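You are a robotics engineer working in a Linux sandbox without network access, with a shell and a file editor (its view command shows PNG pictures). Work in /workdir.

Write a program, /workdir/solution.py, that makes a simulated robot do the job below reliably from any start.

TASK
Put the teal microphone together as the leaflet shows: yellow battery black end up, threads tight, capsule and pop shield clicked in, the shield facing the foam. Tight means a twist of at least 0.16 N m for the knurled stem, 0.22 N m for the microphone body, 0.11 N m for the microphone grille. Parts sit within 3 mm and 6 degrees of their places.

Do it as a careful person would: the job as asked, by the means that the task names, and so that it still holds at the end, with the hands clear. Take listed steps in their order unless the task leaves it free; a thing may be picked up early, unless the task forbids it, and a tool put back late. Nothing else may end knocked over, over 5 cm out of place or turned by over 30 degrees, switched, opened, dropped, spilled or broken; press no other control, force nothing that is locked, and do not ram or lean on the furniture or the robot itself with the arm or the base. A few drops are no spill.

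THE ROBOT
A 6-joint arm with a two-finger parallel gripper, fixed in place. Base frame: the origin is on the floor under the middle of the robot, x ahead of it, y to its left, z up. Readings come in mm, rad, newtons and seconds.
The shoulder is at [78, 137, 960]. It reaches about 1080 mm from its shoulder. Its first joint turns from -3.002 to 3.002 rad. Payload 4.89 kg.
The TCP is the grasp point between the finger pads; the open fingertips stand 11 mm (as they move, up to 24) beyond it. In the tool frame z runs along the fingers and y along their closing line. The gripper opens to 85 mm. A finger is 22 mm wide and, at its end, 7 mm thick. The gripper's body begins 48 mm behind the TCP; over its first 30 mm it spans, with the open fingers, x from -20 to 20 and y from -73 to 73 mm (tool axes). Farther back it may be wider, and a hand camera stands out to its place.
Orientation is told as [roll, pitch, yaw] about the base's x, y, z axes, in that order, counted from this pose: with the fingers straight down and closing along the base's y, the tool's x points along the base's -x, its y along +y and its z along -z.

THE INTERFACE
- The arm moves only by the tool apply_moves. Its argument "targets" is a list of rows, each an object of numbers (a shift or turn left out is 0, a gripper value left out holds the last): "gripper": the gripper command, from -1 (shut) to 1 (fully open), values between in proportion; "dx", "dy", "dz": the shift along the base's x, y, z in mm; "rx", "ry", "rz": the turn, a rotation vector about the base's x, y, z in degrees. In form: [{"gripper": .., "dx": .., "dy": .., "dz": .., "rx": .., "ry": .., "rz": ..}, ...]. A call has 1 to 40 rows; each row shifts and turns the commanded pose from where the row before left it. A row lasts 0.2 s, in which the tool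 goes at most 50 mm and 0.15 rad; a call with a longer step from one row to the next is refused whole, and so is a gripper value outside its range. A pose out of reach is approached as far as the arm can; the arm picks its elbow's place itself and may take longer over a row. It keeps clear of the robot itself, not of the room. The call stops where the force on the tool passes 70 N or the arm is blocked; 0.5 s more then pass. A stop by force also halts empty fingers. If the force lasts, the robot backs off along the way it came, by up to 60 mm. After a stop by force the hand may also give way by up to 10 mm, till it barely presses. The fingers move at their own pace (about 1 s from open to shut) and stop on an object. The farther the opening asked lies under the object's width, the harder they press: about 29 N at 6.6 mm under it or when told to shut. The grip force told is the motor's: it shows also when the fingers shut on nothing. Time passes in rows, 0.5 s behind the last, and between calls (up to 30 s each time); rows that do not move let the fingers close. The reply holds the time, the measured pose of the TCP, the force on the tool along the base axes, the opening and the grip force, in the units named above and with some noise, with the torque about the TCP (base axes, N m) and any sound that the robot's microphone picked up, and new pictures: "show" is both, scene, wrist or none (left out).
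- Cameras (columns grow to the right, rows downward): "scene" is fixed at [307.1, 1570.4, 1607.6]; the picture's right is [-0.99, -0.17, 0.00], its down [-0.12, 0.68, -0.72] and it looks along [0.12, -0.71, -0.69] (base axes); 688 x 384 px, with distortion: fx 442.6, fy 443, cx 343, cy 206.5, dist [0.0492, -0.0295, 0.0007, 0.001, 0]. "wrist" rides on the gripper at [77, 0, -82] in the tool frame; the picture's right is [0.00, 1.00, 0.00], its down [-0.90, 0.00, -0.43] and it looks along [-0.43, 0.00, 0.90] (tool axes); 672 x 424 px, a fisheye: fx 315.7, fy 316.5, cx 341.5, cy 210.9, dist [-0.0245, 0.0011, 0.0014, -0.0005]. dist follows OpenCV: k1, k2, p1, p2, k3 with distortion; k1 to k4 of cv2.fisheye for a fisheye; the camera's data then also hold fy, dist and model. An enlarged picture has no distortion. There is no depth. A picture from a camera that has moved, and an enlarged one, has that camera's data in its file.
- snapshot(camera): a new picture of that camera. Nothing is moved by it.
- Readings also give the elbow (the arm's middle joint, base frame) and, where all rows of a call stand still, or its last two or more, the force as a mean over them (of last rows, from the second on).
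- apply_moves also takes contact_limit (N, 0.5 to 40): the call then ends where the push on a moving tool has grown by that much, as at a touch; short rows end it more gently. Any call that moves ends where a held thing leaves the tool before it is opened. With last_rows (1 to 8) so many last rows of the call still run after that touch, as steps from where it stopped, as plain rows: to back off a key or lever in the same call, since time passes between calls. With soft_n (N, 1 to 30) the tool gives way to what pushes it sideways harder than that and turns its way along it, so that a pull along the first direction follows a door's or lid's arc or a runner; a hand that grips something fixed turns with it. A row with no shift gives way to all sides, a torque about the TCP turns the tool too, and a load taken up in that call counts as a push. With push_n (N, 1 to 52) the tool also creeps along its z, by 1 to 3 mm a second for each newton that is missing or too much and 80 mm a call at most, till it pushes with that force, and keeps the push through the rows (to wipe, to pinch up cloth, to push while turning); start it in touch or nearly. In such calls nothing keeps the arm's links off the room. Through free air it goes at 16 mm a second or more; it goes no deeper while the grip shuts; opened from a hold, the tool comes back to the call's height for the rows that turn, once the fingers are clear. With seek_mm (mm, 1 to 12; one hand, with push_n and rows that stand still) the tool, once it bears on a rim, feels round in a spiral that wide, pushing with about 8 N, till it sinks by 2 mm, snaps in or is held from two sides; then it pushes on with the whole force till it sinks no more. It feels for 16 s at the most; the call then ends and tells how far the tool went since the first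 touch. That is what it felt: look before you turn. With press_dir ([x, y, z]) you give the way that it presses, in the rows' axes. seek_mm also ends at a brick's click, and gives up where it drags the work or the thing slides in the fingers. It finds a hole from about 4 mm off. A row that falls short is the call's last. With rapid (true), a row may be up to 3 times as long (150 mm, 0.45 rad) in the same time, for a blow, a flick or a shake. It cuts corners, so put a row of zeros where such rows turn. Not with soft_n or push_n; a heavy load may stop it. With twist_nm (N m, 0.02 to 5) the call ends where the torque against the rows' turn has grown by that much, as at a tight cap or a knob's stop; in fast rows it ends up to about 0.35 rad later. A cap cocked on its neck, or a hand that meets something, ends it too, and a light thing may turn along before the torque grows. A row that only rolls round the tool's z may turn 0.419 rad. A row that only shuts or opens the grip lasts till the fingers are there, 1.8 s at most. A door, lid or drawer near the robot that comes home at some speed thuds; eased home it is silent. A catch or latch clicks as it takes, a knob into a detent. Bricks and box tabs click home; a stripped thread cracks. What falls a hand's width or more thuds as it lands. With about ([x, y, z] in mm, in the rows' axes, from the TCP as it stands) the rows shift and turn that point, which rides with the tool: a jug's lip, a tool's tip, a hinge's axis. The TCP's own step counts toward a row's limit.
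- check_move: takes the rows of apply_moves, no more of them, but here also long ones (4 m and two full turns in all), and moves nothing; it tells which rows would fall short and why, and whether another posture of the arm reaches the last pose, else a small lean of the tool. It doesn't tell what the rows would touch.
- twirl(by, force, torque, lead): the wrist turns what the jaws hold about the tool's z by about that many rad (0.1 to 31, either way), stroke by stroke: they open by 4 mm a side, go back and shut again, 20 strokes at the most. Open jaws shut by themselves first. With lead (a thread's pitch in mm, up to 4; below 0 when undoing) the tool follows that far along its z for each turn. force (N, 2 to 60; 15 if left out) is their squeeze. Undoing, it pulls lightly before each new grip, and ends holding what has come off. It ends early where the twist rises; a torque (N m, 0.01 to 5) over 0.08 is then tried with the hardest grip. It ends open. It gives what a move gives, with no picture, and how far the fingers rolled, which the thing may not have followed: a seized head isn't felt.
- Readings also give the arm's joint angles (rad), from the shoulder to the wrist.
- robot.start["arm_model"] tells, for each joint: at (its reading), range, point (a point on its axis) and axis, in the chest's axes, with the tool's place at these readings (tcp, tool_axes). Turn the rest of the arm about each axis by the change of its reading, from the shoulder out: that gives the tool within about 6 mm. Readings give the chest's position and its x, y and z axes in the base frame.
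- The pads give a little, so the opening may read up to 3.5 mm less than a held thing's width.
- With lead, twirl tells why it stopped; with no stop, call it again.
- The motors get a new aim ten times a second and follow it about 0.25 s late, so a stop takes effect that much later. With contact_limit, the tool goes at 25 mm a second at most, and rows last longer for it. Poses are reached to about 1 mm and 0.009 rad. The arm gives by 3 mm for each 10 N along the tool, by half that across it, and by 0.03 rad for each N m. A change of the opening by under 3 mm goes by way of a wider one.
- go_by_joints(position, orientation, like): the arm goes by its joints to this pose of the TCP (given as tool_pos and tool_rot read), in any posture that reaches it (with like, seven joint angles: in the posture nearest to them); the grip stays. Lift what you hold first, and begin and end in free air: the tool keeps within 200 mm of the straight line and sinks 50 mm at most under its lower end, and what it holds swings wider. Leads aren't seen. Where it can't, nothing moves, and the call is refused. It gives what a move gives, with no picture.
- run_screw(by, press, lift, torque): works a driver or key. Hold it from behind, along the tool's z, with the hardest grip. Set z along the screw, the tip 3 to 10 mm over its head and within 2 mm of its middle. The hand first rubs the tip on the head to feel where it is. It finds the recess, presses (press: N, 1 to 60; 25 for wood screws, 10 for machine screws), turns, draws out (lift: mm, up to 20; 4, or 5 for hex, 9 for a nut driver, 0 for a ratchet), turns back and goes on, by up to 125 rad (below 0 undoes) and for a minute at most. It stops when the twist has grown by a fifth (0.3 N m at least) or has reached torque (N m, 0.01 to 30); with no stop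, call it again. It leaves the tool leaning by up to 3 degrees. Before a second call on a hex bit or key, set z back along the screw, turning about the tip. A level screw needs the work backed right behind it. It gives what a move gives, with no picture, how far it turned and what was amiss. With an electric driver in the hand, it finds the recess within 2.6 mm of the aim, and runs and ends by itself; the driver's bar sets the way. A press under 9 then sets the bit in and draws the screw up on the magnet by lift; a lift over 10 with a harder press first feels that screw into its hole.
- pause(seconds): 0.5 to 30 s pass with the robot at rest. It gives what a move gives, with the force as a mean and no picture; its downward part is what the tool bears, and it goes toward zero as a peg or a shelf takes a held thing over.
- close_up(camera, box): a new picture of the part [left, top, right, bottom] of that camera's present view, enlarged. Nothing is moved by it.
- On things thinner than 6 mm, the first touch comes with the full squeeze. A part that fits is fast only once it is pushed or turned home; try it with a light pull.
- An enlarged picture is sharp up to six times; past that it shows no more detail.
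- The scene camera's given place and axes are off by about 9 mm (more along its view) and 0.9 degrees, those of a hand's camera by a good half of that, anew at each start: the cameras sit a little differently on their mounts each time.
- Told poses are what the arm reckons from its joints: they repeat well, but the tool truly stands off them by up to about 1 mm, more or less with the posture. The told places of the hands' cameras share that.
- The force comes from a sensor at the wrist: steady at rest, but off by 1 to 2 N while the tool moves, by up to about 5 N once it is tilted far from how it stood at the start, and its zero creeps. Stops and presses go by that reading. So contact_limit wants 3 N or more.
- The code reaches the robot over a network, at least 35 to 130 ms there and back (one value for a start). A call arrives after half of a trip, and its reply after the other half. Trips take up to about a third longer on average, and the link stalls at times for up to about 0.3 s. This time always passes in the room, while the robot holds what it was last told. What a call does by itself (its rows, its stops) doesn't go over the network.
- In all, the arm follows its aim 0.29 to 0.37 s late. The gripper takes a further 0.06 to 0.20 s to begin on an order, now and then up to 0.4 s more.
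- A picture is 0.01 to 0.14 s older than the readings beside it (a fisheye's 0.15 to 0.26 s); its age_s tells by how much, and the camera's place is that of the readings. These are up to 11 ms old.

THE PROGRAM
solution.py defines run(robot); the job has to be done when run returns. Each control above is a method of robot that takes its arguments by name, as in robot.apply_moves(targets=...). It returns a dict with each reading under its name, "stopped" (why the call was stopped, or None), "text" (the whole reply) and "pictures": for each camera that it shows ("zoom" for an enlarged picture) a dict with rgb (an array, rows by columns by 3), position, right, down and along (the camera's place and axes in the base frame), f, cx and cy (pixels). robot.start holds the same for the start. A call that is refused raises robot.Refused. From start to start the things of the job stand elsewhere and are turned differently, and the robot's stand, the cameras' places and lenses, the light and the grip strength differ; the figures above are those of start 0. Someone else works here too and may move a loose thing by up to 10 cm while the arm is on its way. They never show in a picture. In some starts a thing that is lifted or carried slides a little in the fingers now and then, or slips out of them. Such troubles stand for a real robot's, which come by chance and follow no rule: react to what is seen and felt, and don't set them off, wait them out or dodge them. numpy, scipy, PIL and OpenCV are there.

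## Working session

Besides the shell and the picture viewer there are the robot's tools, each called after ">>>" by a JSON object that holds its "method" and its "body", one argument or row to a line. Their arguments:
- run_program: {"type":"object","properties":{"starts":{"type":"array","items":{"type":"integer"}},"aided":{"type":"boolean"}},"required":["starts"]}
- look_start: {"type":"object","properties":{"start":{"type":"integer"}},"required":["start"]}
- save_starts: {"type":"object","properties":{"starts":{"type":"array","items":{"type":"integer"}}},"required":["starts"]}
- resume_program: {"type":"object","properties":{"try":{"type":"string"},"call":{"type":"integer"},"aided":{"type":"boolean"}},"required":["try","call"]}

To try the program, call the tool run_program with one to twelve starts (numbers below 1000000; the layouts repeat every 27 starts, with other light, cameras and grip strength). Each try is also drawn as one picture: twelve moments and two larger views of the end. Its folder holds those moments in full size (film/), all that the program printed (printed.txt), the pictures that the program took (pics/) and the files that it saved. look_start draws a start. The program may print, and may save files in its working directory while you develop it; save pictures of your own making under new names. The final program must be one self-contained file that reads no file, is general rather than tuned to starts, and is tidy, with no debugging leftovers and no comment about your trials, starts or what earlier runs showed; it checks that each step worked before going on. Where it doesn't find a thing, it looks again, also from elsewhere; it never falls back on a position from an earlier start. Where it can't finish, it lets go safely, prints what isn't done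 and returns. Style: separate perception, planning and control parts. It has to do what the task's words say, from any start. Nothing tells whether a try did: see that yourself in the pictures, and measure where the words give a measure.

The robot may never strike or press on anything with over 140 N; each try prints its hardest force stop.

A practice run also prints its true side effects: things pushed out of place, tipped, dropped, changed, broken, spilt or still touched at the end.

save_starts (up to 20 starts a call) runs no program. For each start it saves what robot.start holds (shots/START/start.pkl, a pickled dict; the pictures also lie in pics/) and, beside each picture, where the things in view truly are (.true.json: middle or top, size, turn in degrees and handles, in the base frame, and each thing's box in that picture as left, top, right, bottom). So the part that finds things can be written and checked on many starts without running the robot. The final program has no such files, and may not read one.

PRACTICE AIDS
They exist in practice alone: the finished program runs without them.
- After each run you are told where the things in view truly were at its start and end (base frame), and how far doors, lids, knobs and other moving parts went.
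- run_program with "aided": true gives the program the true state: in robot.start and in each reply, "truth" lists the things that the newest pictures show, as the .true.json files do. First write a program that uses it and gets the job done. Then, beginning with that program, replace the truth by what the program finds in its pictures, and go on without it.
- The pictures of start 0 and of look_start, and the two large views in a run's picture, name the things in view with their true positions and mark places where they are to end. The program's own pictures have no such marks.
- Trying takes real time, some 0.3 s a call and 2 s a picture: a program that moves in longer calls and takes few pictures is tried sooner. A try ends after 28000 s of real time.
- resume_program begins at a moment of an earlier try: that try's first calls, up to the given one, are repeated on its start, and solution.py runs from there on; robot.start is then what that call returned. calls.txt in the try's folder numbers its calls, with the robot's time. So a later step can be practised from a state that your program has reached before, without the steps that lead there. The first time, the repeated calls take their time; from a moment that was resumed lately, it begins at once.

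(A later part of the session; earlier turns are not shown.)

```bash
cd /workdir; cat src/10_base.py src/20_shapes.py
```

```text
"""Assembles the teal microphone: stem, shock mount, body, battery, capsule, grille, foam, pop shield.

The file has five parts: shapes, perception, planning, control, and the job that ties them together.
Lengths are in mm, angles in radians, forces in N, and places in the robot's base frame.
"""
from contextlib import suppress
from dataclasses import dataclass, field
from functools import cached_property
from itertools import chain, cycle, groupby, islice, product

import cv2
import numpy as np
from scipy.optimize import least_squares
from scipy.sparse.csgraph import connected_components
from scipy.spatial import cKDTree
from scipy.spatial.transform import Rotation

UP = np.array([0.0, 0.0, 1.0])
DEG = np.pi / 180
USUAL_DESK = 760.0      # a first guess at the desk's height, until it is measured


class Trouble(Exception):
    """A step did not work out."""


class Missing(Trouble):
    """A thing was looked for everywhere in vain."""


SETBACKS = (Trouble, ValueError, cv2.error)     # the last two come from pictures that show too little to work with


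def unit(v):
    v = np.asarray(v, float)
    return v / (np.linalg.norm(v, axis=-1, keepdims=True) + 1e-12)


def turn(vector):
    return Rotation.from_rotvec(vector).as_matrix()


def swing(a, b):
    """The shortest turn, as a rotation vector, from one direction to another."""
    return unit(np.cross(a, b)) * np.arccos(np.clip(a @ b, -1, 1))


def heading(angle):
    return np.array([np.cos(angle), np.sin(angle), 0.0])


def headings(angles):
    return np.stack([np.cos(angles), np.sin(angles), np.zeros_like(angles)], axis=-1)


def bearing(v):
    return float(np.arctan2(v[1], v[0]))


def wrap(angle):
    return (angle + np.pi) % (2 * np.pi) - np.pi


def apart(a, b):
    """The distance between two places, seen from above."""
    return float(np.hypot(a[0] - b[0], a[1] - b[1]))


@dataclass(frozen=True)
class Pose:
    """A place p and axes R (as columns)."""
    p: np.ndarray
    R: np.ndarray = field(default_factory=lambda: np.eye(3))

    def __matmul__(self, other):
        return Pose(self.p + self.R @ other.p, self.R @ other.R)

    def inverse(self):
        return Pose(-self.R.T @ self.p, self.R.T)

    def out(self, points):
        """From this pose's own axes to the base frame."""
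        return np.asarray(points) @ self.R.T + self.p

    def into(self, points):
        return (np.asarray(points) - self.p) @ self.R

    def shifted(self, by):
        return Pose(self.p + by, self.R)

    def turned(self, vector, about):
        spin = turn(vector)
        return Pose(about + spin @ (self.p - about), spin @ self.R)

    @property
    def axis(self):
        return self.R[:, 2]

    @property
    def upright(self):
        return self.R[2, 2] > 0.7

    @property
    def lying(self):
        return abs(self.R[2, 2]) <= 0.7


# ======================================================================== shapes

class Lathe:
    """A solid of revolution, set in its part at `frame`.

    Its outline runs from the middle of the underside outward and up, in rows of radius, height and the
    colour of the stretch that begins there.
    """
    CELL = 0.25

    def __init__(self, outline, frame=Pose(np.zeros(3))):
        self.frame = frame
        self.corners = np.array([row[:2] for row in outline], float)
        self.colours = np.array([row[2] for row in outline[:-1]])
        self.runs = np.diff(self.corners, axis=0)
        self.normals = unit(self.runs)[:, ::-1] * [1, -1]
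        self.radius = self.corners[:, 0].max()
        self.low, self.high = self.corners[:, 1].min(), self.corners[:, 1].max()
        half = (self.corners - [0, self.low]) / self.CELL + 2
        section = np.zeros((int(half[:, 1].max()) + 4, int(half[:, 0].max()) + 4), np.uint8)
        cv2.fillPoly(section, [np.int32(np.round(np.where(self.corners * [1, 0] + [0, 1] == 0, 0, half)))], 1)
        self.section = cv2.erode(section, np.ones((3, 3), np.uint8)) > 0

    def holds(self, points):
        rows = (points[..., 2] - self.low) / self.CELL + 2.5
        cols = np.hypot(points[..., 0], points[..., 1]) / self.CELL + 2.5
        height, width = self.section.shape
        return self.section[np.clip(rows, 0, height - 1).astype(int), np.minimum(cols, width - 1).astype(int)]

    def distance(self, points):
        """How near the points, given in the part's axes, come to the cylinder round this solid."""
        x, y, z = self.frame.into(points).T
        aside, beyond = np.hypot(x, y) - self.radius, np.maximum(self.low - z, z - self.high)
        return np.hypot(np.maximum(aside, 0), np.maximum(beyond, 0)).min(initial=np.inf)

    def skin(self, gap):
        """Points about `gap` apart all over the surface, with their normals and colours."""
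        points, normals, colours = [], [], []
        for corner, run, normal, colour in zip(self.corners, self.runs, self.normals, self.colours):
            count = max(1, round(np.linalg.norm(run) / gap))
            for r, z in corner + np.outer((np.arange(count) + 0.5) / count, run):
                area = 2 * np.pi * r * np.linalg.norm(run) / count
                ring = headings(np.linspace(0, 2 * np.pi, max(3, round(area / gap ** 2)), endpoint=False) + z)
                points.append(ring * r + UP * z)
                normals.append(ring * normal[0] + UP * normal[1])
                colours += [colour] * len(ring)
        return self.frame.out(np.vstack(points)), np.vstack(normals) @ self.frame.R.T, np.array(colours)

    def edges(self, eye, fineness):
        """Points and tangents of the contours, creases and colour borders that face the eye."""
        eye = self.frame.into(eye)
        gap = max(0.8, np.sqrt(self.radius * max(self.radius, self.high - self.low)) / fineness)
        points, tangents = [], []
        for i in range(1, len(self.runs)):
            r, z = self.corners[i]
            ring = headings(np.linspace(0, 2 * np.pi, max(12, round(2 * np.pi * r / gap)), endpoint=False))
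            before, after = (n[0] * (ring @ eye - r) + n[1] * (eye[2] - z) > 0 for n in self.normals[i - 1:i + 1])
            marked = self.colours[i - 1] != self.colours[i] or self.normals[i - 1] @ self.normals[i] < 0.8
            ring = ring[before | after if marked else before ^ after]
            points.append(ring * r + UP * z)
            tangents.append(np.cross(UP, ring))
        for corner, run, normal in zip(self.corners, self.runs, self.normals):
            cosine = (normal @ corner - normal[1] * eye[2]) / (normal[0] * np.hypot(eye[0], eye[1]) + 1e-9)
            count = round(np.linalg.norm(run) / gap)
            if abs(cosine) < 1 and count:
                line = corner + np.outer((np.arange(count) + 0.5) / count, run)
                for side in headings(bearing(eye) + np.arccos(cosine) * np.array([-1, 1])):
                    points.append(np.outer(line[:, 0], side) + np.outer(line[:, 1], UP))
                    tangents.append(np.tile(unit(side * run[0] + UP * run[1]), (count, 1)))
        return self.frame.out(np.vstack(points)), np.vstack(tangents) @ self.frame.R.T


@dataclass(eq=False)
class Part:
    """A part of the microphone. Its own origin is the middle of its underside and z points up."""
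    name: str
    solids: tuple
    width: float = 0.0      # where the fingers take it
    tips: float = 0.0       # how far above its underside the fingertips end
    mouth: float = 0.0      # height of its underside over the desk where it meets what is already built
    seat: float = 0.0       # the same once it is mounted
    thread: float = 0.0     # how much of that way it is screwed
    twist: float = 0.0      # N m that count as tight
    clicks: bool = False

    def __post_init__(self):
        self.cloud = self.skin(5.0)[0]
        outer = self.skin(1.0)[0]
        self.height = round(outer[:, 2].max(), 1)
        self.radius = np.hypot(outer[:, 0], outer[:, 1]).max()
        self.middle = UP * self.height / 2
        self.patches = self.skin(np.sqrt(len(outer) / 250))
        points, normals, colours = self.patches
        outside = list(colours[((points - UP) * normals).sum(axis=1) > 0])
        self.tint = max(sorted(set(outside)), key=outside.count)
        self.core = np.quantile(points[colours == self.tint], [0.3, 0.5, 0.7], axis=0) * UP

    def skin(self, gap):
        return [np.concatenate(group) for group in zip(*(solid.skin(gap) for solid in self.solids))]

    def resting(self, point, axes):
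        """The pose with these axes that has the part on the desk, with its middle over a point of the desk."""
        place = Pose(point - axes @ self.middle, axes)
        return place.shifted(UP * (point[2] - place.out(self.cloud)[:, 2].min()))

    def hides(self, points, eye):
        """Which of the points this part hides from the eye; all in the part's own axes."""
        reach = np.hypot(self.height, 2 * self.radius)
        rays = unit(eye - points)
        middle = np.maximum(np.einsum("ij,ij->i", UP * self.height / 2 - points, rays), 0)
        steps = np.maximum(middle - reach / 2, 0.6)[:, None] + reach * np.linspace(0, 1, 60) ** 1.5
        samples = points[:, None] + rays[:, None] * steps[..., None]
        return np.any([solid.holds(solid.frame.into(samples)).any(axis=1) for solid in self.solids], axis=0)


SOCKET_RADIUS = 52.2
DISC_HEIGHT = 140.7

FOOT = Part("foot", (Lathe([(0, 0, "slate"), (66, 0, "slate"), (67.9, 2, "slate"), (67.9, 13.8, "slate"),
                            (62.9, 20, "slate"), (4.6, 20, "steel"), (4.6, 29, "steel"), (4, 30, "steel"),
                            (0, 30, "")]),))
SOCKET = Part("socket", (Lathe([(0, 0, "gold"), (8.3, 0, "gold"), (8.3, 16, "gold"), (5.2, 16, "gold"), (4.3, 15, "black"),
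                                (4.3, 2, "black"), (0, 2, "")]),), seat=20)
STEM = Part("knurled stem", (Lathe([(0, 0, "steel"), (12.4, 0, "steel"), (12.4, 40, "steel"), (4.7, 40, "steel"),
                                    (4.7, 53.1, "steel"), (4.1, 53.8, "steel"), (0, 53.8, "")]),),
            width=25, tips=14, mouth=30, seat=20, thread=4.7, twist=0.16)
MOUNT = Part("shock mount", (Lathe([(5.5, 0, "black"), (28.9, 0, "black"), (28.9, 7.6, "red"), (28.9, 11.9, "black"),
                                    (28.9, 14.7, "red"), (28.9, 19, "black"), (28.9, 22, "black"), (24.9, 22, "black"),
                                    (23.3, 20.5, "black"), (23.3, 4, "black"), (5.5, 4, "black"), (5.5, 0, "")]),),
             width=58, tips=4, mouth=74, seat=60)
BODY = Part("body", (Lathe([(0, 10, "teal"), (4.8, 10, "teal"), (4.8, 0, "teal"), (20.9, 0, "teal"),
                            (20.9, 63.7, "steel"), (20.9, 67.8, "teal"),
                            (20.9, 75.4, "teal"), (18, 75.4, "gold"), (18, 81.6, "gold"), (15.3, 81.6, "gold"),
                            (15.3, 75.4, "teal"), (8.5, 75.4, "teal"), (7.6, 74.1, "black"), (7.6, 30, "black"),
                            (0, 30, "")]),),
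            width=42, tips=38, mouth=74, seat=64, thread=4.7, twist=0.22)
BATTERY = Part("battery", (Lathe([(0, 0, "gold"), (7, 0, "gold"), (7, 37.8, "black"), (7, 48.5, "black"),
                                  (2.7, 48.5, "steel"), (2.7, 49.6, "steel"), (0, 49.6, "")]),),
               width=14, tips=30, mouth=140, seat=99)
CAPSULE = Part("capsule", (Lathe([(0, 8, "gold"), (7.5, 8, "gold"), (7.5, 0, "gold"), (14.9, 0, "gold"),
                                  (15, 15.7, "white"), (15, 27.9, "gold"),
                                  (14.8, 34.4, "gold"), (12, 34.4, "gold"), (12, 34, "gold"), (0, 34, "")]),),
               width=30, tips=13, mouth=146, seat=139, clicks=True)
GRILLE = Part("grille", (Lathe([(0, 46, "slate"), (18.5, 41, "slate"), (18.5, 0, "steel"), (21, 0, "steel"),
                                (21, 11.9, "grey"), (21, 38, "grey"),
                                (19.9, 43, "grey"), (17.2, 47, "grey"), (12, 49, "grey"), (0, 50, "")]),),
              width=42, tips=14, mouth=146, seat=139, thread=3.0, twist=0.11)
FOAM = Part("foam cover", (Lathe([(0, 48, "orange"), (21.5, 48, "orange"), (21.5, 0, "orange"), (28.3, 0, "orange"),
                                  (29, 8, "orange"), (28.8, 45, "orange"),
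                                  (25.8, 53.5, "orange"), (0, 58, "")]),),
            width=58, tips=22, mouth=186, seat=141)
RIM = [(35.9 + 3.8 * np.cos(angle), 3.8 * np.sin(angle), "black") for angle in np.linspace(-np.pi / 2, np.pi / 2, 9)]
SHIELD = Part("pop shield", (Lathe([(0, 0, "steel"), (4, 0, "steel"), (4, 19.2, "black"), (6.2, 19.2, "black"),
                                    (6.2, 49.1, "black"), (2.55, 49.1, "black"), (2.55, 102, "black"), (0, 102, "")]),
                             Lathe([(0, -3.8, "black"), *RIM, (0, 3.8, "")],
                                   Pose(UP * DISC_HEIGHT, turn([0, np.pi / 2, 0])))),
              width=8, tips=160, mouth=36, seat=20, clicks=True)
SHIELD_HOLDS = ((68, 5), (86, 5), (34, 12.4), (9, 8))       # heights on the stalk, and its widths there
HOLDER_FLOOR = 4.5
THREAD_TURN = 6 * np.pi     # each thread takes three turns
ORDER = (STEM, MOUNT, BODY, BATTERY, CAPSULE, GRILLE, FOAM, SHIELD)

FINGERS_DOWN = np.diag([-1.0, 1.0, -1.0])
MAX_OPENING = 85.0


def tool_axes(yaw, tilt=0.0):
    """Fingers down, then tilted about their closing line away from the camera's side, then turned by yaw."""
    return turn(UP * yaw) @ turn([0, -tilt, 0]) @ FINGERS_DOWN


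def fingertip(opening):
    """How far the fingertips stand beyond the TCP."""
    return min(24.0, np.sqrt(57.1 ** 2 - (opening / 2 - 4.9) ** 2) - 32)


def hand_boxes(opening):
    """Boxes (low corner, high corner) in tool axes that cover the hand; the first two are the fingers."""
    tip, half = fingertip(opening), opening / 2
    sided = [((-11, half, tip - 38), (11, half + 14, tip)),
             ((-20, half, -50), (20, half + 20, tip - 33)),
             ((-16, half, -60), (16, half + 31, tip - 40))]
    boxes = [box for low, high in sided
             for box in ((low, high), ((low[0], -high[1], low[2]), (high[0], -low[1], high[2])))]
    knuckle = 66 + 7 * opening / MAX_OPENING
    boxes += [((-20, -knuckle, -100), (20, knuckle, -48)),
              ((-40, -42, -300), (40, 42, -80)),
              ((-57, -20, -118), (-35, 20, -72)),
              ((35, -15, -120), (102, 15, -68))]
    return np.array(boxes, float)
```

```bash
cd /workdir; cat src/30_see.py
```

```text
# ======================================================================== perception

def told_camera(picture):
    axes = np.array([picture["right"], picture["down"], picture["along"]]).T
    return Pose(np.array(picture["position"], float), Rotation.from_matrix(axes).as_matrix())


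def to_pixels(lens, points):
    """Where points, given in a camera's own axes, show in its picture."""
    x, y, z = np.moveaxis(points, -1, 0)
    radius = np.hypot(x, y) + 1e-9
    if lens.get("model") == "fisheye":
        angle = np.arctan2(radius, z)
        scale = angle * np.polyval([*lens["dist"][3::-1], 1], angle ** 2) / radius
    else:
        scale = 1 / np.maximum(z, 1.0)
        if lens.get("model") == "radial":
            scale = scale * np.polyval([*lens["dist"][1::-1], 1], np.minimum(radius * scale, 1.5) ** 2)
    return np.stack([lens["f"] * x * scale + lens["cx"], lens.get("fy", lens["f"]) * y * scale + lens["cy"]], axis=-1)


def sample(image, pixels):
    """The image's values at these pixels, 0 outside it."""
    flat = np.float32(np.clip(pixels, -9, 9999)).reshape(-1, 2)
    padded = np.resize(flat, (len(flat) // 1024 + 1, 1024, 2))
    values = cv2.remap(image, padded, None, cv2.INTER_LINEAR).reshape(-1, *image.shape[2:])[:len(flat)]
    return values.reshape(*pixels.shape[:-1], *image.shape[2:])


# Ranges of brightness, red against green, and yellow against blue, all relative to the white desk.
COLOURS = {"desk": ((0.65, 1.15), (-0.004, 0.004), (-0.004, 0.004)),
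           "pale": ((0.65, 1.6), (-0.008, 0.008), (-0.008, 0.008)),
           "black": ((0.0, 0.5), (-0.02, 0.02), (-0.03, 0.03)),
           "slate": ((0.15, 0.75), (-0.02, 0.01), (-0.03, 0.01)),
           "grey": ((0.38, 0.76), (-0.015, 0.015), (-0.03, 0.02)),
           "steel": ((0.4, 1.6), (-0.015, 0.015), (0.005, 0.04)),
           "white": ((0.5, 1.0), (-0.015, 0.03), (-0.02, 0.06)),
           "gold": ((0.2, 0.9), (0.02, 0.12), (0.10, 0.34)),
           "orange": ((0.25, 0.9), (0.19, 0.36), (0.19, 0.36)),
           "red": ((0.1, 0.6), (0.10, 0.36), (0.05, 0.18)),
           "teal": ((0.1, 0.8), (-0.24, -0.06), (-0.16, -0.02))}


class View:
    """One picture, with the camera's pose, and the hand (its pose and opening) if that may be in the way."""

    def __init__(self, picture, hand=None, white=None):
        self.lens = {key: picture[key] for key in ("f", "fy", "cx", "cy", "dist", "model") if key in picture}
        self.told = self.camera = told_camera(picture)
        self.hand, self.screens = hand, []
        rgb = picture["rgb"].astype(np.float32)
        self.size = np.array(rgb.shape[1::-1])
        self.white = self.desk_colour(rgb) if white is None else white
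        blur = 0.7 if "model" in picture else 1.4
        self.colour = cv2.GaussianBlur(rgb / self.white, (0, 0), blur)
        tone = np.sqrt(self.colour + 6 / self.white)
        gx, gy = (cv2.Scharr(tone, -1, dx, 1 - dx) * (blur / 32) for dx in (1, 0))
        self.slopes = np.dstack([gx, gy])
        power = (gx ** 2 + gy ** 2).sum(axis=2)
        self.floor = max(0.008, 3 * float(np.sqrt(np.percentile(power[::3, ::3], 35))))
        self.grain = np.dstack([(gx ** 2 - gy ** 2).sum(axis=2), 2 * (gx * gy).sum(axis=2)]) / (
            power + self.floor ** 2)[..., None]

    @staticmethod
    def desk_colour(rgb):
        """The desk is the large bright surface without colour; it sets white balance and exposure."""
        pixels = rgb[::4, ::4].reshape(-1, 3)
        level = pixels.mean(axis=1)
        plain = (np.ptp(pixels, axis=1) < 0.3 * level) & (level > 0.6 * np.percentile(level, 90))
        return np.median(pixels[plain] if plain.any() else pixels, axis=0) + 1

    @cached_property
    def clear(self):
        """1 where the picture shows the room, 0 at its rim and on the hand."""
        mask = np.zeros(self.size[::-1], np.float32)
        cv2.circle(mask, (self.size // 2).tolist(), int(self.size[0] * (0.49 if "model" in self.lens else 1)), 1, -1)
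        if self.hand:
            lattice = np.stack(np.meshgrid(*[np.linspace(0, 1, 6)] * 3), axis=-1).reshape(-1, 3)
            for low, high in hand_boxes(self.hand[1])[:7]:
                pixels = self.pixels(self.hand[0].out(low + lattice * (high - low)))
                cv2.fillConvexPoly(mask, cv2.convexHull(np.int32(np.clip(pixels, -3000, 3000))), 0)
        return mask

    def likeness(self, pixels, colour):
        """From 0 to 1, how well the picture at these pixels has that colour."""
        red, green, blue = np.moveaxis(sample(self.colour, pixels), -1, 0)
        total = red + green + blue
        shade = total / 3, (red - green) / (total + 0.15), ((red + green) / 2 - blue) / (total + 0.15)
        excess = sum(((value - np.clip(value, *span)) / slack) ** 2
                     for value, span, slack in zip(shade, COLOURS[colour], (0.06, 0.018, 0.02)))
        return np.exp(-excess / 2)

    def bare(self, points, colour):
        """Which of the points show as a plain surface of that colour."""
        pixels = self.pixels(points)
        plain = sample(cv2.dilate(np.linalg.norm(self.slopes, axis=2), np.ones((5, 5))), pixels) < self.floor
        return plain & (self.likeness(pixels, colour) > 0.7) & (sample(self.clear, pixels) > 0)

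    def pixels(self, points, camera=None):
        return to_pixels(self.lens, (camera or self.camera).into(points))

    def rays(self, pixels):
        """The directions in which these pixels of a fisheye picture look."""
        flat = (pixels - [self.lens["cx"], self.lens["cy"]]) / [self.lens["f"], self.lens["fy"]]
        angles = np.linspace(0, 1.6, 200)
        angle = np.interp(np.linalg.norm(flat, axis=1), angles * np.polyval([*self.lens["dist"][3::-1], 1], angles ** 2), angles)
        return np.c_[unit(flat) * np.sin(angle)[:, None], np.cos(angle)] @ self.camera.R.T

    def scale(self, point):
        """Pixels per mm near a point."""
        return self.lens["f"] / np.linalg.norm(point - self.camera.p)

    def shows(self, points):
        """Which points are in the frame and not behind the hand."""
        pixels = self.pixels(points)
        shown = ((pixels > 2) & (pixels < self.size - 3)).all(axis=-1) & (self.camera.into(points)[..., 2] > 20)
        if "model" in self.lens:
            shown &= np.abs(pixels - self.size / 2) ** 2 @ [1, 1] < (0.5 * self.size[0] - 6) ** 2
        if self.hand:
            tool, opening = self.hand
            eye = tool.into(self.camera.p)
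            rays = tool.into(points) - eye + 1e-9
            for box in hand_boxes(opening)[:7]:
                a, b = (box[0] - eye) / rays, (box[1] - eye) / rays
                shown &= np.minimum(a, b).max(axis=-1) > np.minimum(np.maximum(a, b).min(axis=-1), 1.0)
        return shown & ~self.screened(points)

    def screened(self, points):
        """Which points lie behind the other things (parts with their places) that are set as screens."""
        hidden = np.zeros(len(points), bool)
        for part, place in self.screens:
            hidden |= part.hides(place.into(points), place.into(self.camera.p))
        return hidden

    def cover(self, things):
        """A mask of the pixels on and next to these things."""
        mask = np.zeros(self.size[::-1], np.uint8)
        for part, place in things:
            pixels = self.pixels(place.out(part.cloud))
            cv2.fillConvexPoly(mask, cv2.convexHull(np.int32(np.clip(pixels, -3000, 3000))), 1)
        return cv2.dilate(mask, np.ones((13, 13))) > 0

    def outline(self, part, place, fineness=14):
        """Points (in the part's axes) on the part's edges as seen from here, and their normals in the picture."""
        eye = place.into(self.camera.p)
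        points, tangents = (np.vstack(group) for group in zip(*(solid.edges(eye, fineness) for solid in part.solids)))
        free = ~part.hides(points, eye)
        points, tangents = points[free], tangents[free]
        along = unit(self.pixels(place.out(points + 0.1 * tangents)) - self.pixels(place.out(points)))
        return points, along[:, ::-1] * [1, -1]

    def edge_support(self, pixels, normals):
        """For each pixel, from -1 to 1, how well an edge in the picture runs across its normal."""
        doubled = np.stack([normals[:, 0] ** 2 - normals[:, 1] ** 2, 2 * normals[:, 0] * normals[:, 1]], axis=-1)
        return (sample(self.grain, pixels) * doubled).sum(axis=-1)

    def colour_match(self, part, place, shifts):
        """For each shift of a part, how well the picture has its colours; small patches count for more."""
        points, normals, colours = part.patches
        eye = place.into(self.camera.p)
        facing = (unit(eye - points) * normals).sum(axis=1)
        lifted = points + 0.3 * normals
        facing *= (facing > 0.3) & ~part.hides(lifted, eye) & ~self.screened(place.out(lifted))
        total, weight = np.zeros(len(shifts)), 1e-6
        for colour in sorted(set(colours[facing > 0])):
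            chosen = (facing > 0) & (colours == colour)
            pixels = self.pixels(place.out(points[chosen]) + shifts[:, None])
            share = facing[chosen] * sample(self.clear, pixels) / np.sqrt(facing[chosen].sum())
            total += (self.likeness(pixels, colour) * share).sum(axis=1)
            weight += share.sum(axis=1)
        return total / weight

    def evidence(self, part, place, shifts):
        """For each shift of a part, how well its edges and colours match, and how much of it is in view."""
        points, normals = self.outline(part, place, fineness=6)
        pixels = self.pixels(place.out(points) + shifts[:, None])
        clear = sample(self.clear, pixels)
        edges = (self.edge_support(pixels, normals) * clear).sum(axis=1) / (clear.sum(axis=1) + 1)
        return np.maximum(edges, 0) * self.colour_match(part, place, shifts), clear.mean(axis=1) ** 2

    def merit(self, part, place):
        """From 0 to 1, how well a part at this place explains the edges and colours that show there."""
        return float(self.evidence(part, place, np.zeros((1, 3)))[0][0])

    def nearest_edges(self, pixels, normals, reach):
        """For each pixel, the place of the best edge within `reach` pixels along its normal, and a weight."""
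        steps = np.linspace(-reach, reach, 2 * int(reach) + 7)
        slopes = sample(self.slopes, pixels[:, None] + steps[:, None] * normals[:, None])
        strength = np.linalg.norm(slopes[..., :3] * normals[:, None, :1] + slopes[..., 3:] * normals[:, None, 1:], axis=2)
        left, middle, right = strength[:, :-2], strength[:, 1:-1], strength[:, 2:]
        merit = middle / (middle + 2 * self.floor) * ((middle >= left) & (middle > right))
        best = np.argmax(merit * (1 - 0.6 * (steps[1:-1] / reach) ** 2), axis=1)
        left, middle, right, merit = (v[np.arange(len(best)), best] for v in (left, middle, right, merit))
        between = np.clip(0.5 * (left - right) / (left - 2 * middle + right - 1e-9), -0.5, 0.5)
        return pixels + (steps[best + 1] + between * (steps[1] - steps[0]))[:, None] * normals, merit


def fit_edges(sights, spread, reaches=(2.0, 1.0, 0.7)):
    """Finds the parameters that lay model edges on picture edges.

    sights(parameters) lists (view, camera pose, part, part's place); `spread` is how far each parameter is
    expected to stand from 0. Gives the parameters and the share of the edges that were then found in place.
    """
    spread = np.array(spread, float)
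    x = np.zeros(len(spread))
    for reach in reaches:
        matches = []
        for view, camera, part, place in sights(x * spread):
            view.camera = camera
            points, normals = view.outline(part, place)
            shown = view.shows(place.out(points))
            points, normals, scale = points[shown], normals[shown], view.scale(place.out(UP * part.height / 2))
            found, merit = view.nearest_edges(view.pixels(place.out(points)), normals, max(1.5, reach * scale))
            matches.append((points, normals, found, merit, max(0.25 * scale, 0.4)))

        def misses(x):
            return np.concatenate([((view.pixels(place.out(points), camera) - found) * normals).sum(axis=1) / tolerance
                                   for (view, camera, _, place), (points, normals, found, _, tolerance)
                                   in zip(sights(x * spread), matches)])

        merits = np.concatenate([match[3] for match in matches])
        if len(merits) < 12:
            return x * spread, 0.0
        for _ in range(5):
            miss = misses(x)
            weights = merits / (1 + (miss / reach) ** 2)
            slope = np.array([misses(x + step) - miss for step in 1e-3 * np.eye(len(x))]).T / 1e-3
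            x = x - np.linalg.solve(slope.T @ (slope * weights[:, None]) + np.eye(len(x)), slope.T @ (weights * miss) + x)
    return x * spread, float(np.mean((np.abs(misses(x)) < 2) & (merits > 0.25)))


def best_shift(views, part, place, shifts):
    """Of these shifts of a part, the one with the most edge support, and that support."""
    total, count = 0.0, 0
    for view in views:
        points, normals = view.outline(part, place)
        points = place.out(points)
        shown = view.shows(points)
        total = total + view.edge_support(view.pixels(points[shown] + shifts[:, None]), normals[shown]).sum(axis=1)
        count += shown.sum()
    best = np.argmax(total)
    return shifts[best], total[best] / max(count, 20)


def grid(first, second, span, step):
    """Shifts within `span` along two directions."""
    a, b = np.meshgrid(*[np.arange(-span, span + step / 2, step)] * 2)
    return np.outer(a, first) + np.outer(b, second)


EAST, NORTH = np.eye(3)[:2]


def fit_pose(views, part, place, shifts, turns=(), pivot=None, reaches=(2.0, 1.0, 0.7)):
    """Fits a part's pose to the edges in the views; gives the pose and the share of edges found in place.

    It may shift along the rows of `shifts` and turn about those of `turns`, by about their length.
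    """
    freedom = np.array([np.r_[shift, 0, 0, 0] for shift in shifts] + [np.r_[0, 0, 0, spin] for spin in turns])
    pivot = place.out(part.middle) if pivot is None else pivot

    def moved(x):
        change = x @ freedom
        return place.turned(change[3:], pivot).shifted(change[:3])

    x, share = fit_edges(lambda x: [(v, v.camera, part, moved(x)) for v in views], np.ones(len(freedom)), reaches)
    return moved(x), share


def fit_level(views, part, place, span):
    """Fits a part's place at a known height, within `span` of the given one."""
    place = place.shifted(best_shift(views, part, place, grid(EAST, NORTH, span, max(0.5, span / 24)))[0])
    return fit_pose(views, part, place, [3 * EAST, 3 * NORTH])


def hub(part, place):
    """The point of a part that shows best whichever way the part is turned."""
    return place.out(UP * DISC_HEIGHT if part is SHIELD else part.middle)


def fit_loose(views, part, place, span, sweep=12 * DEG):
    """Fits a part on the desk within `span` of the given place; where its heading shows, also within `sweep` of that."""
< truncated lines 283-314 >
...(4, 3, 2, 1, 0.7))


def fit_held(view, part, place):
    """Fits a part between the fingers. It mostly stays or slides straight down; more freedom has to fit better."""
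    tool, opening = view.hand
    across = tool.R[:, 1]
    pad, ahead = tool.p + tool.axis * (fingertip(opening) - 12), np.cross(across, UP)
    fits = []
    for aside, pivots in [(True, True)] if part is SHIELD else product((False, True), repeat=2):
        shifts, tries = np.unique(grid(ahead * aside, UP, 14, 1), axis=0), []
        for pitch in (0, -0.06, 0.06, -0.14, 0.14) if pivots else (0,):
            pitched = place.turned(pitch * across, pad)
            shift, support = best_shift([view], part, pitched, shifts)
            tries.append((support - 0.2 * abs(pitch), pitched.shifted(shift)))
        for moved, guess in enumerate((place, max(tries, key=lambda item: item[0])[1])):
            fitted, share = fit_pose([view], part, guess, [ahead * (3 if aside else 0.1), 0.4 * across, 3 * UP],
                                     [0.04 * across, 0.008 * ahead] if pivots else [], pad, (3, 2, 1, 0.7, 0.5))
            fits.append((share - 0.08 * aside - 0.04 * pivots - 0.02 * moved, fitted, share))
    return max(fits, key=lambda fit: fit[0])[1:]


def fit_seated(view, part, seat):
    """Fits a part on the microphone, where it may sit too high, and the shield also askew."""
    place = seat.shifted(best_shift([view], part, seat, np.outer(np.arange(-6, 22, 0.5), UP))[0])
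    turns = [0.02 * EAST, 0.02 * NORTH, 0.05 * UP] if part is SHIELD else []
    return fit_pose([view], part, place, [0.1 * EAST, 0.1 * NORTH, 3 * UP], turns, place.p, (3, 2, 1, 0.7))


def find_socket(views, foot):
    """The place of the brass socket on the foot, and the share of its edges that were found."""
    middle = Pose(foot.p + UP * SOCKET.seat)
    shifts = SOCKET_RADIUS * headings(np.arange(0, 360, 1.5) * DEG)
    scores = sum(view.colour_match(SOCKET, middle, shifts) for view in views)
    return fit_level(views, SOCKET, middle.shifted(shifts[np.argmax(scores)]), 5)


def sight_foot(view, foot):
    """The direction, in the camera's own axes, in which the foot shows near this place; None if it does not."""
    if view.shows(foot.out(FOOT.cloud)).mean() < 0.6:
        return None
    ray = unit(foot.p - view.camera.p)
    guesses = [foot.shifted(ray * depth) for depth in (0, -7, 7)]
    shift, _, guess = max(((*best_shift([view], FOOT, guess, grid(EAST, NORTH, 24, 1)), guess) for guess in guesses),
                          key=lambda item: item[1])
    place, share = fit_pose([view], FOOT, guess.shifted(shift), 3 * np.eye(3))
    return unit(view.camera.into(place.out(FOOT.middle))) if share > 0.5 else None


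def calibrate(views, foot, doubt):
    """Finds the wrist camera's mounting error (in its own axes) and the foot's place from views all round it.

    The foot's given height is good to `doubt` mm.
    """
    sightings = [(view, ray) for view in views if (ray := sight_foot(view, foot)) is not None]
    if len(sightings) < 3 or sightings[-1][0] is not views[-1]:
        raise Trouble("the foot does not show where it was")

    def unpack(x):
        return Pose(x[:3], turn(x[3:6])), foot.shifted(x[6:])

    def gaps(x):
        error, place = unpack(x)
        return np.array([unit((view.told @ error).into(place.out(FOOT.middle))) - ray for view, ray in sightings])

    def sights(x):
        error, place = unpack(rough + x)
        return [(view, view.told @ error, FOOT, place) for view, _ in sightings]

    spread = np.array([4, 4, 4, 0.008, 0.008, 0.008, 15, 15, doubt])
    rough = least_squares(lambda x: np.r_[gaps(x * spread).ravel() / 0.002, x], np.zeros(9), loss="soft_l1").x * spread
    if np.abs(gaps(rough)).max() > 0.012:
        raise Trouble("the foot has moved between two pictures")
    error, place = unpack(rough + fit_edges(sights, spread, (2.5, 1.5, 1.0, 0.7))[0])
    for view in views:
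        view.camera = view.told @ error
    return error, place


def stances(part, point):
    """The ways in which a part may stand at this point of the desk."""
    if part is SHIELD:
        return [Pose(point + UP * HOLDER_FLOOR, turn(UP * yaw)) for yaw in np.arange(0, 180, 20) * DEG]
    return [Pose(point)]


def sprawls(part, point):
    """The ways in which a part may lie on its side at this point of the desk."""
    return [part.resting(point, turn(UP * yaw) @ turn(NORTH * 90 * DEG)) for yaw in np.arange(0, 360, 20) * DEG]


def headstands(part, point):
    """The ways in which a part with a broad top may stand upside down at this point of the desk."""
    return [] if part in (STEM, BATTERY, SHIELD) else [part.resting(point, turn(NORTH * np.pi))]


def search(views, part, poses, span, count=4):
    """The likeliest places of a part, each with its score: one of the poses, shifted by up to `span`."""
    step = float(np.clip(1.5 / max(view.scale(poses[0].p) for view in views), 2.0, 6.0))
    cell, found = grid(EAST, NORTH, 30, step), []
    for offset, stance in product(grid(EAST, NORTH, 60 * np.ceil(span / 60 - 0.5), 60), poses):
        if np.linalg.norm(offset) > span + 40:
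            continue
        tile, hint, seen = stance.shifted(offset), 0.0, 1e-3
        for view in views:
            pixels = view.pixels(tile.out(part.core) + cell[:, None])
            clear = sample(view.clear, pixels)
            hint, seen = hint + (view.likeness(pixels, part.tint) * clear).sum(axis=1), seen + clear.sum(axis=1)
        shifts = cell[hint / seen > 0.4]
        if len(shifts):
            matches, weights = np.array([view.evidence(part, tile, shifts) for view in views]).transpose(1, 0, 2)
            scores = (matches * weights).sum(axis=0) / (weights.sum(axis=0) + 0.15 * len(views))
            found.append((float(scores.max()), tile.shifted(shifts[np.argmax(scores)])))
    best = []
    for score, place in sorted(found, key=lambda item: -item[0]):
        if all(apart(place.out(part.middle), other.out(part.middle)) > part.radius + 8 for _, other in best):
            best.append((score, place))
    return best[:count]


def relief(view, partner, things, desk):
    """Points on the edges of what stands on the desk besides the known things, by stereo between two wide views."""
    window = grid(*np.eye(2), 3.6, 1.8)
    usable = [cv2.erode(v.clear, np.ones((11, 11)), borderValue=0) for v in (view, partner)]
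    marked = (np.linalg.norm(view.slopes, axis=2) > 1.5 * view.floor) & (usable[0] > 0) & ~view.cover(things)
    pixels = 2.0 * np.argwhere(marked[::2, ::2])[:, ::-1]
    rays = view.rays(pixels)

    def patches(source, middles):
        tone = np.sqrt(sample(source.colour, middles[:, None] + window) + 0.03)
        return (tone - tone.mean(axis=1, keepdims=True)).reshape(len(middles), -1)

    pattern = patches(view, pixels)
    step = 0.7 / (view.lens["f"] * np.linalg.norm(view.camera.p - partner.camera.p))
    nearness = np.arange(1 / 1800, 1 / 120, step)
    costs = np.empty((len(nearness), len(pixels)), np.float32)
    for cost, value in zip(costs, nearness):
        there = partner.pixels(view.camera.p + rays / value)
        other = patches(partner, there)
        cost[:] = ((pattern - other) ** 2).sum(axis=1) / (pattern ** 2 + other ** 2 + 1e-5).sum(axis=1)
        cost[sample(usable[1], there) < 1] = 1
    best = np.clip(costs.argmin(axis=0), 1, len(costs) - 2)
    low, middle, high = (costs[best + i, np.arange(len(best))] for i in (-1, 0, 1))
    rival = np.where(np.abs(np.arange(len(costs))[:, None] - best) > 4, costs, 1).min(axis=0)
    sure = (middle < 0.15) & (rival > 1.5 * middle + 0.06) & (np.maximum(low, high) < 1)
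    between = np.clip((low - high) / (2 * (low - 2 * middle + high) + 1e-6), -0.5, 0.5)
    points = (view.camera.p + rays / (nearness[best] + between * step)[:, None])[sure]
    return points[points[:, 2] > desk + 12]


def solid_points(points, views):
    """Drops the points that stand alone or through which some view sees the bare desk."""
    for view in views:
        points = points[~view.bare(points, "desk")]
    return points[cKDTree(points).query_ball_point(points, 10.0, return_length=True) >= 8]


def work_areas(view, middle):
    """Where the room camera sees parts: first the places that have the most other parts near them."""
    groups = [search([view], part, stances(part, middle), 1000, 2) for part in (FOOT, FOAM, BODY, MOUNT, CAPSULE)]

    def merit(match):
        near = [max([s for s, p in group if apart(p.p, match[1].p) < 400], default=0) for group in groups]
        return match[0] + sum(near)

    return [place.p for score, place in sorted(sum(groups, []), key=merit, reverse=True) if score > 0.2]


def overlaps(part, place, things):
    """Whether a part at this place would stand in one of the things (parts with their places)."""
    def girth(thing):
        return 8.0 if thing is SHIELD else thing.radius
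    return any(apart(place.out(part.middle), there.out(other.middle)) < 0.75 * (girth(part) + girth(other))
               for other, there in things if other is not part)


def find_parts(views, foot):
    """The places of the loose parts round the foot; where two matches overlap, the better one counts."""
    matches = [(score, part, place) for part in ORDER
               for score, place in search(views, part, stances(part, foot.p), 450)]
    places = {}
    for score, part, place in sorted(matches, key=lambda match: -match[0]):
        if score > 0.17 and part not in places and not overlaps(part, place, [(FOOT, foot), *places.items()]):
            places[part] = fit_loose(views, part, place, 6)[0] if part is SHIELD else place
    return places


def other_things(pairs, things, desk):
    """Points on all that stands on the desk apart from the known things, from stereo pairs."""
    points = np.vstack([relief(*views, things, desk) for pair in pairs for views in (pair, pair[::-1])])
    points = solid_points(points, [view for pair in pairs for view in pair])
    known = cKDTree(np.vstack([place.out(part.cloud) for part, place in things]))
    points = points[known.query(points)[0] > 14]
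    points = points[np.unique(np.round(points / 5), axis=0, return_index=True)[1]]
    tree = cKDTree(points)
    groups = connected_components(tree.sparse_distance_matrix(tree, 20), directed=False)[1]
    return points[np.bincount(groups)[groups] >= 14]


def free_ground(view, part, place, anchors):
    """Points all round a fallen part: those under it or on the bare desk that runs up to the anchors, and the rest."""
    points = np.r_[place.p[:2], anchors[0][2]] + grid(EAST, NORTH, 420, 6)
    bare, side = view.bare(points, "pale"), round(np.sqrt(len(points)))
    labels = cv2.connectedComponents(np.uint8(bare).reshape(side, side), connectivity=4)[1].ravel()
    free = bare & np.isin(labels, labels[cKDTree(anchors).query(points)[0] < 50])
    free |= sample(np.float32(view.cover([(part, place)])), view.pixels(points)) > 0
    return points[free], points[~free]


class Eyes:
    """Takes pictures with the wrist camera and measures parts in them."""

    def __init__(self, arm):
        self.arm, self.lens = arm, arm.robot.start["pictures"]["wrist"]
        self.white, self.error = None, Pose(np.zeros(3))

    def view(self, picture):
        view = View(picture, (self.arm.pose, self.arm.opening), self.white)
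        view.camera = view.told @ self.error
        return view

    def wide(self):
        return self.view(self.arm.snapshot())

    def close(self, points, margin, screens=()):
        """An enlarged view of these points with `margin` mm to spare; `screens` are things that may stand in front."""
        local = (self.arm.pose @ self.arm.mount @ self.error).into(points)
        pixels, size = to_pixels(self.lens, local), np.array(self.lens["rgb"].shape[1::-1])
        half = np.ptp(pixels, axis=0).max() / 2 + margin * self.lens["f"] / np.linalg.norm(local, axis=1).mean()
        half = np.clip(half, 30, size.min() / 2 - 2)
        middle = np.clip((pixels.min(axis=0) + pixels.max(axis=0)) / 2, half, size - half)
        view = self.view(self.arm.close_up([*(middle - half), *(middle + half)]))
        view.screens = list(screens)
        return view

    def confirm(self, part, place, span, screens):
        """The exact place of a part that is within `span` of the given one, or None if it is not there."""
        view = self.close(place.out(part.cloud), span + 5, screens)
        place, share = fit_loose([view], part, place, span)
        return place if self.convincing(view, part, place, share) else None

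    def glimpses(self, part, point, things):
        """The likeliest places of a part, standing or fallen, near a point of the desk, each with a view of it."""
        wide, found = self.wide(), []
        for poses in filter(None, (stances(part, point), sprawls(part, point), headstands(part, point))):
            for score, guess in search([wide], part, poses, 240):
                if score < 0.1 or overlaps(part, guess, [thing for thing in things if thing[0] not in (FOOT, SOCKET)]):
                    continue
                guesses = [guess, guess.turned(UP * np.pi, hub(part, guess))] if guess.lying else [guess]
                view = self.close(np.vstack([place.out(part.cloud) for place in guesses]), 12, things)
                for place, share in (fit_roughly(view, part, place) for place in guesses):
                    if self.convincing(view, part, place, share):
                        found.append((share + view.merit(part, place), view, place))
        return [(view, place) for _, view, place in sorted(found, key=lambda item: -item[0])[:5]]

    def best_glimpse(self, part, glimpses, desk):
        """Checks glimpses from the present, other side; gives the part's place if one of them holds up."""
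        best, most = None, 1.2
        for first, place in glimpses:
            views = [first, self.close(place.out(part.cloud), 22, first.screens)]
            place, share = fit_in_depth(views, part, place)
            merit = share + np.mean([view.merit(part, place) for view in views]) + 0.1 * place.upright
            gap = place.out(part.cloud)[:, 2].min() - desk
            if merit > most and gap > -4:
                best, most = place.shifted(-UP * gap * (gap < 3 and part is not SHIELD)), merit
        return best

    def seated(self, part, seat, screens):
        """Where a part sits on the microphone, or None if it does not show there."""
        view = self.close(seat.out(part.cloud), 15, screens)
        place, share = fit_seated(view, part, seat)
        return place if self.convincing(view, part, place, share) else None

    @staticmethod
    def convincing(view, part, place, share):
        """Whether a fit is real. Bright metal mirrors what is near it, so good edges make up for poor colours."""
        return share > 0.55 and view.colour_match(part, place, np.zeros((1, 3)))[0] > (0.15 if share > 0.75 else 0.45)
```

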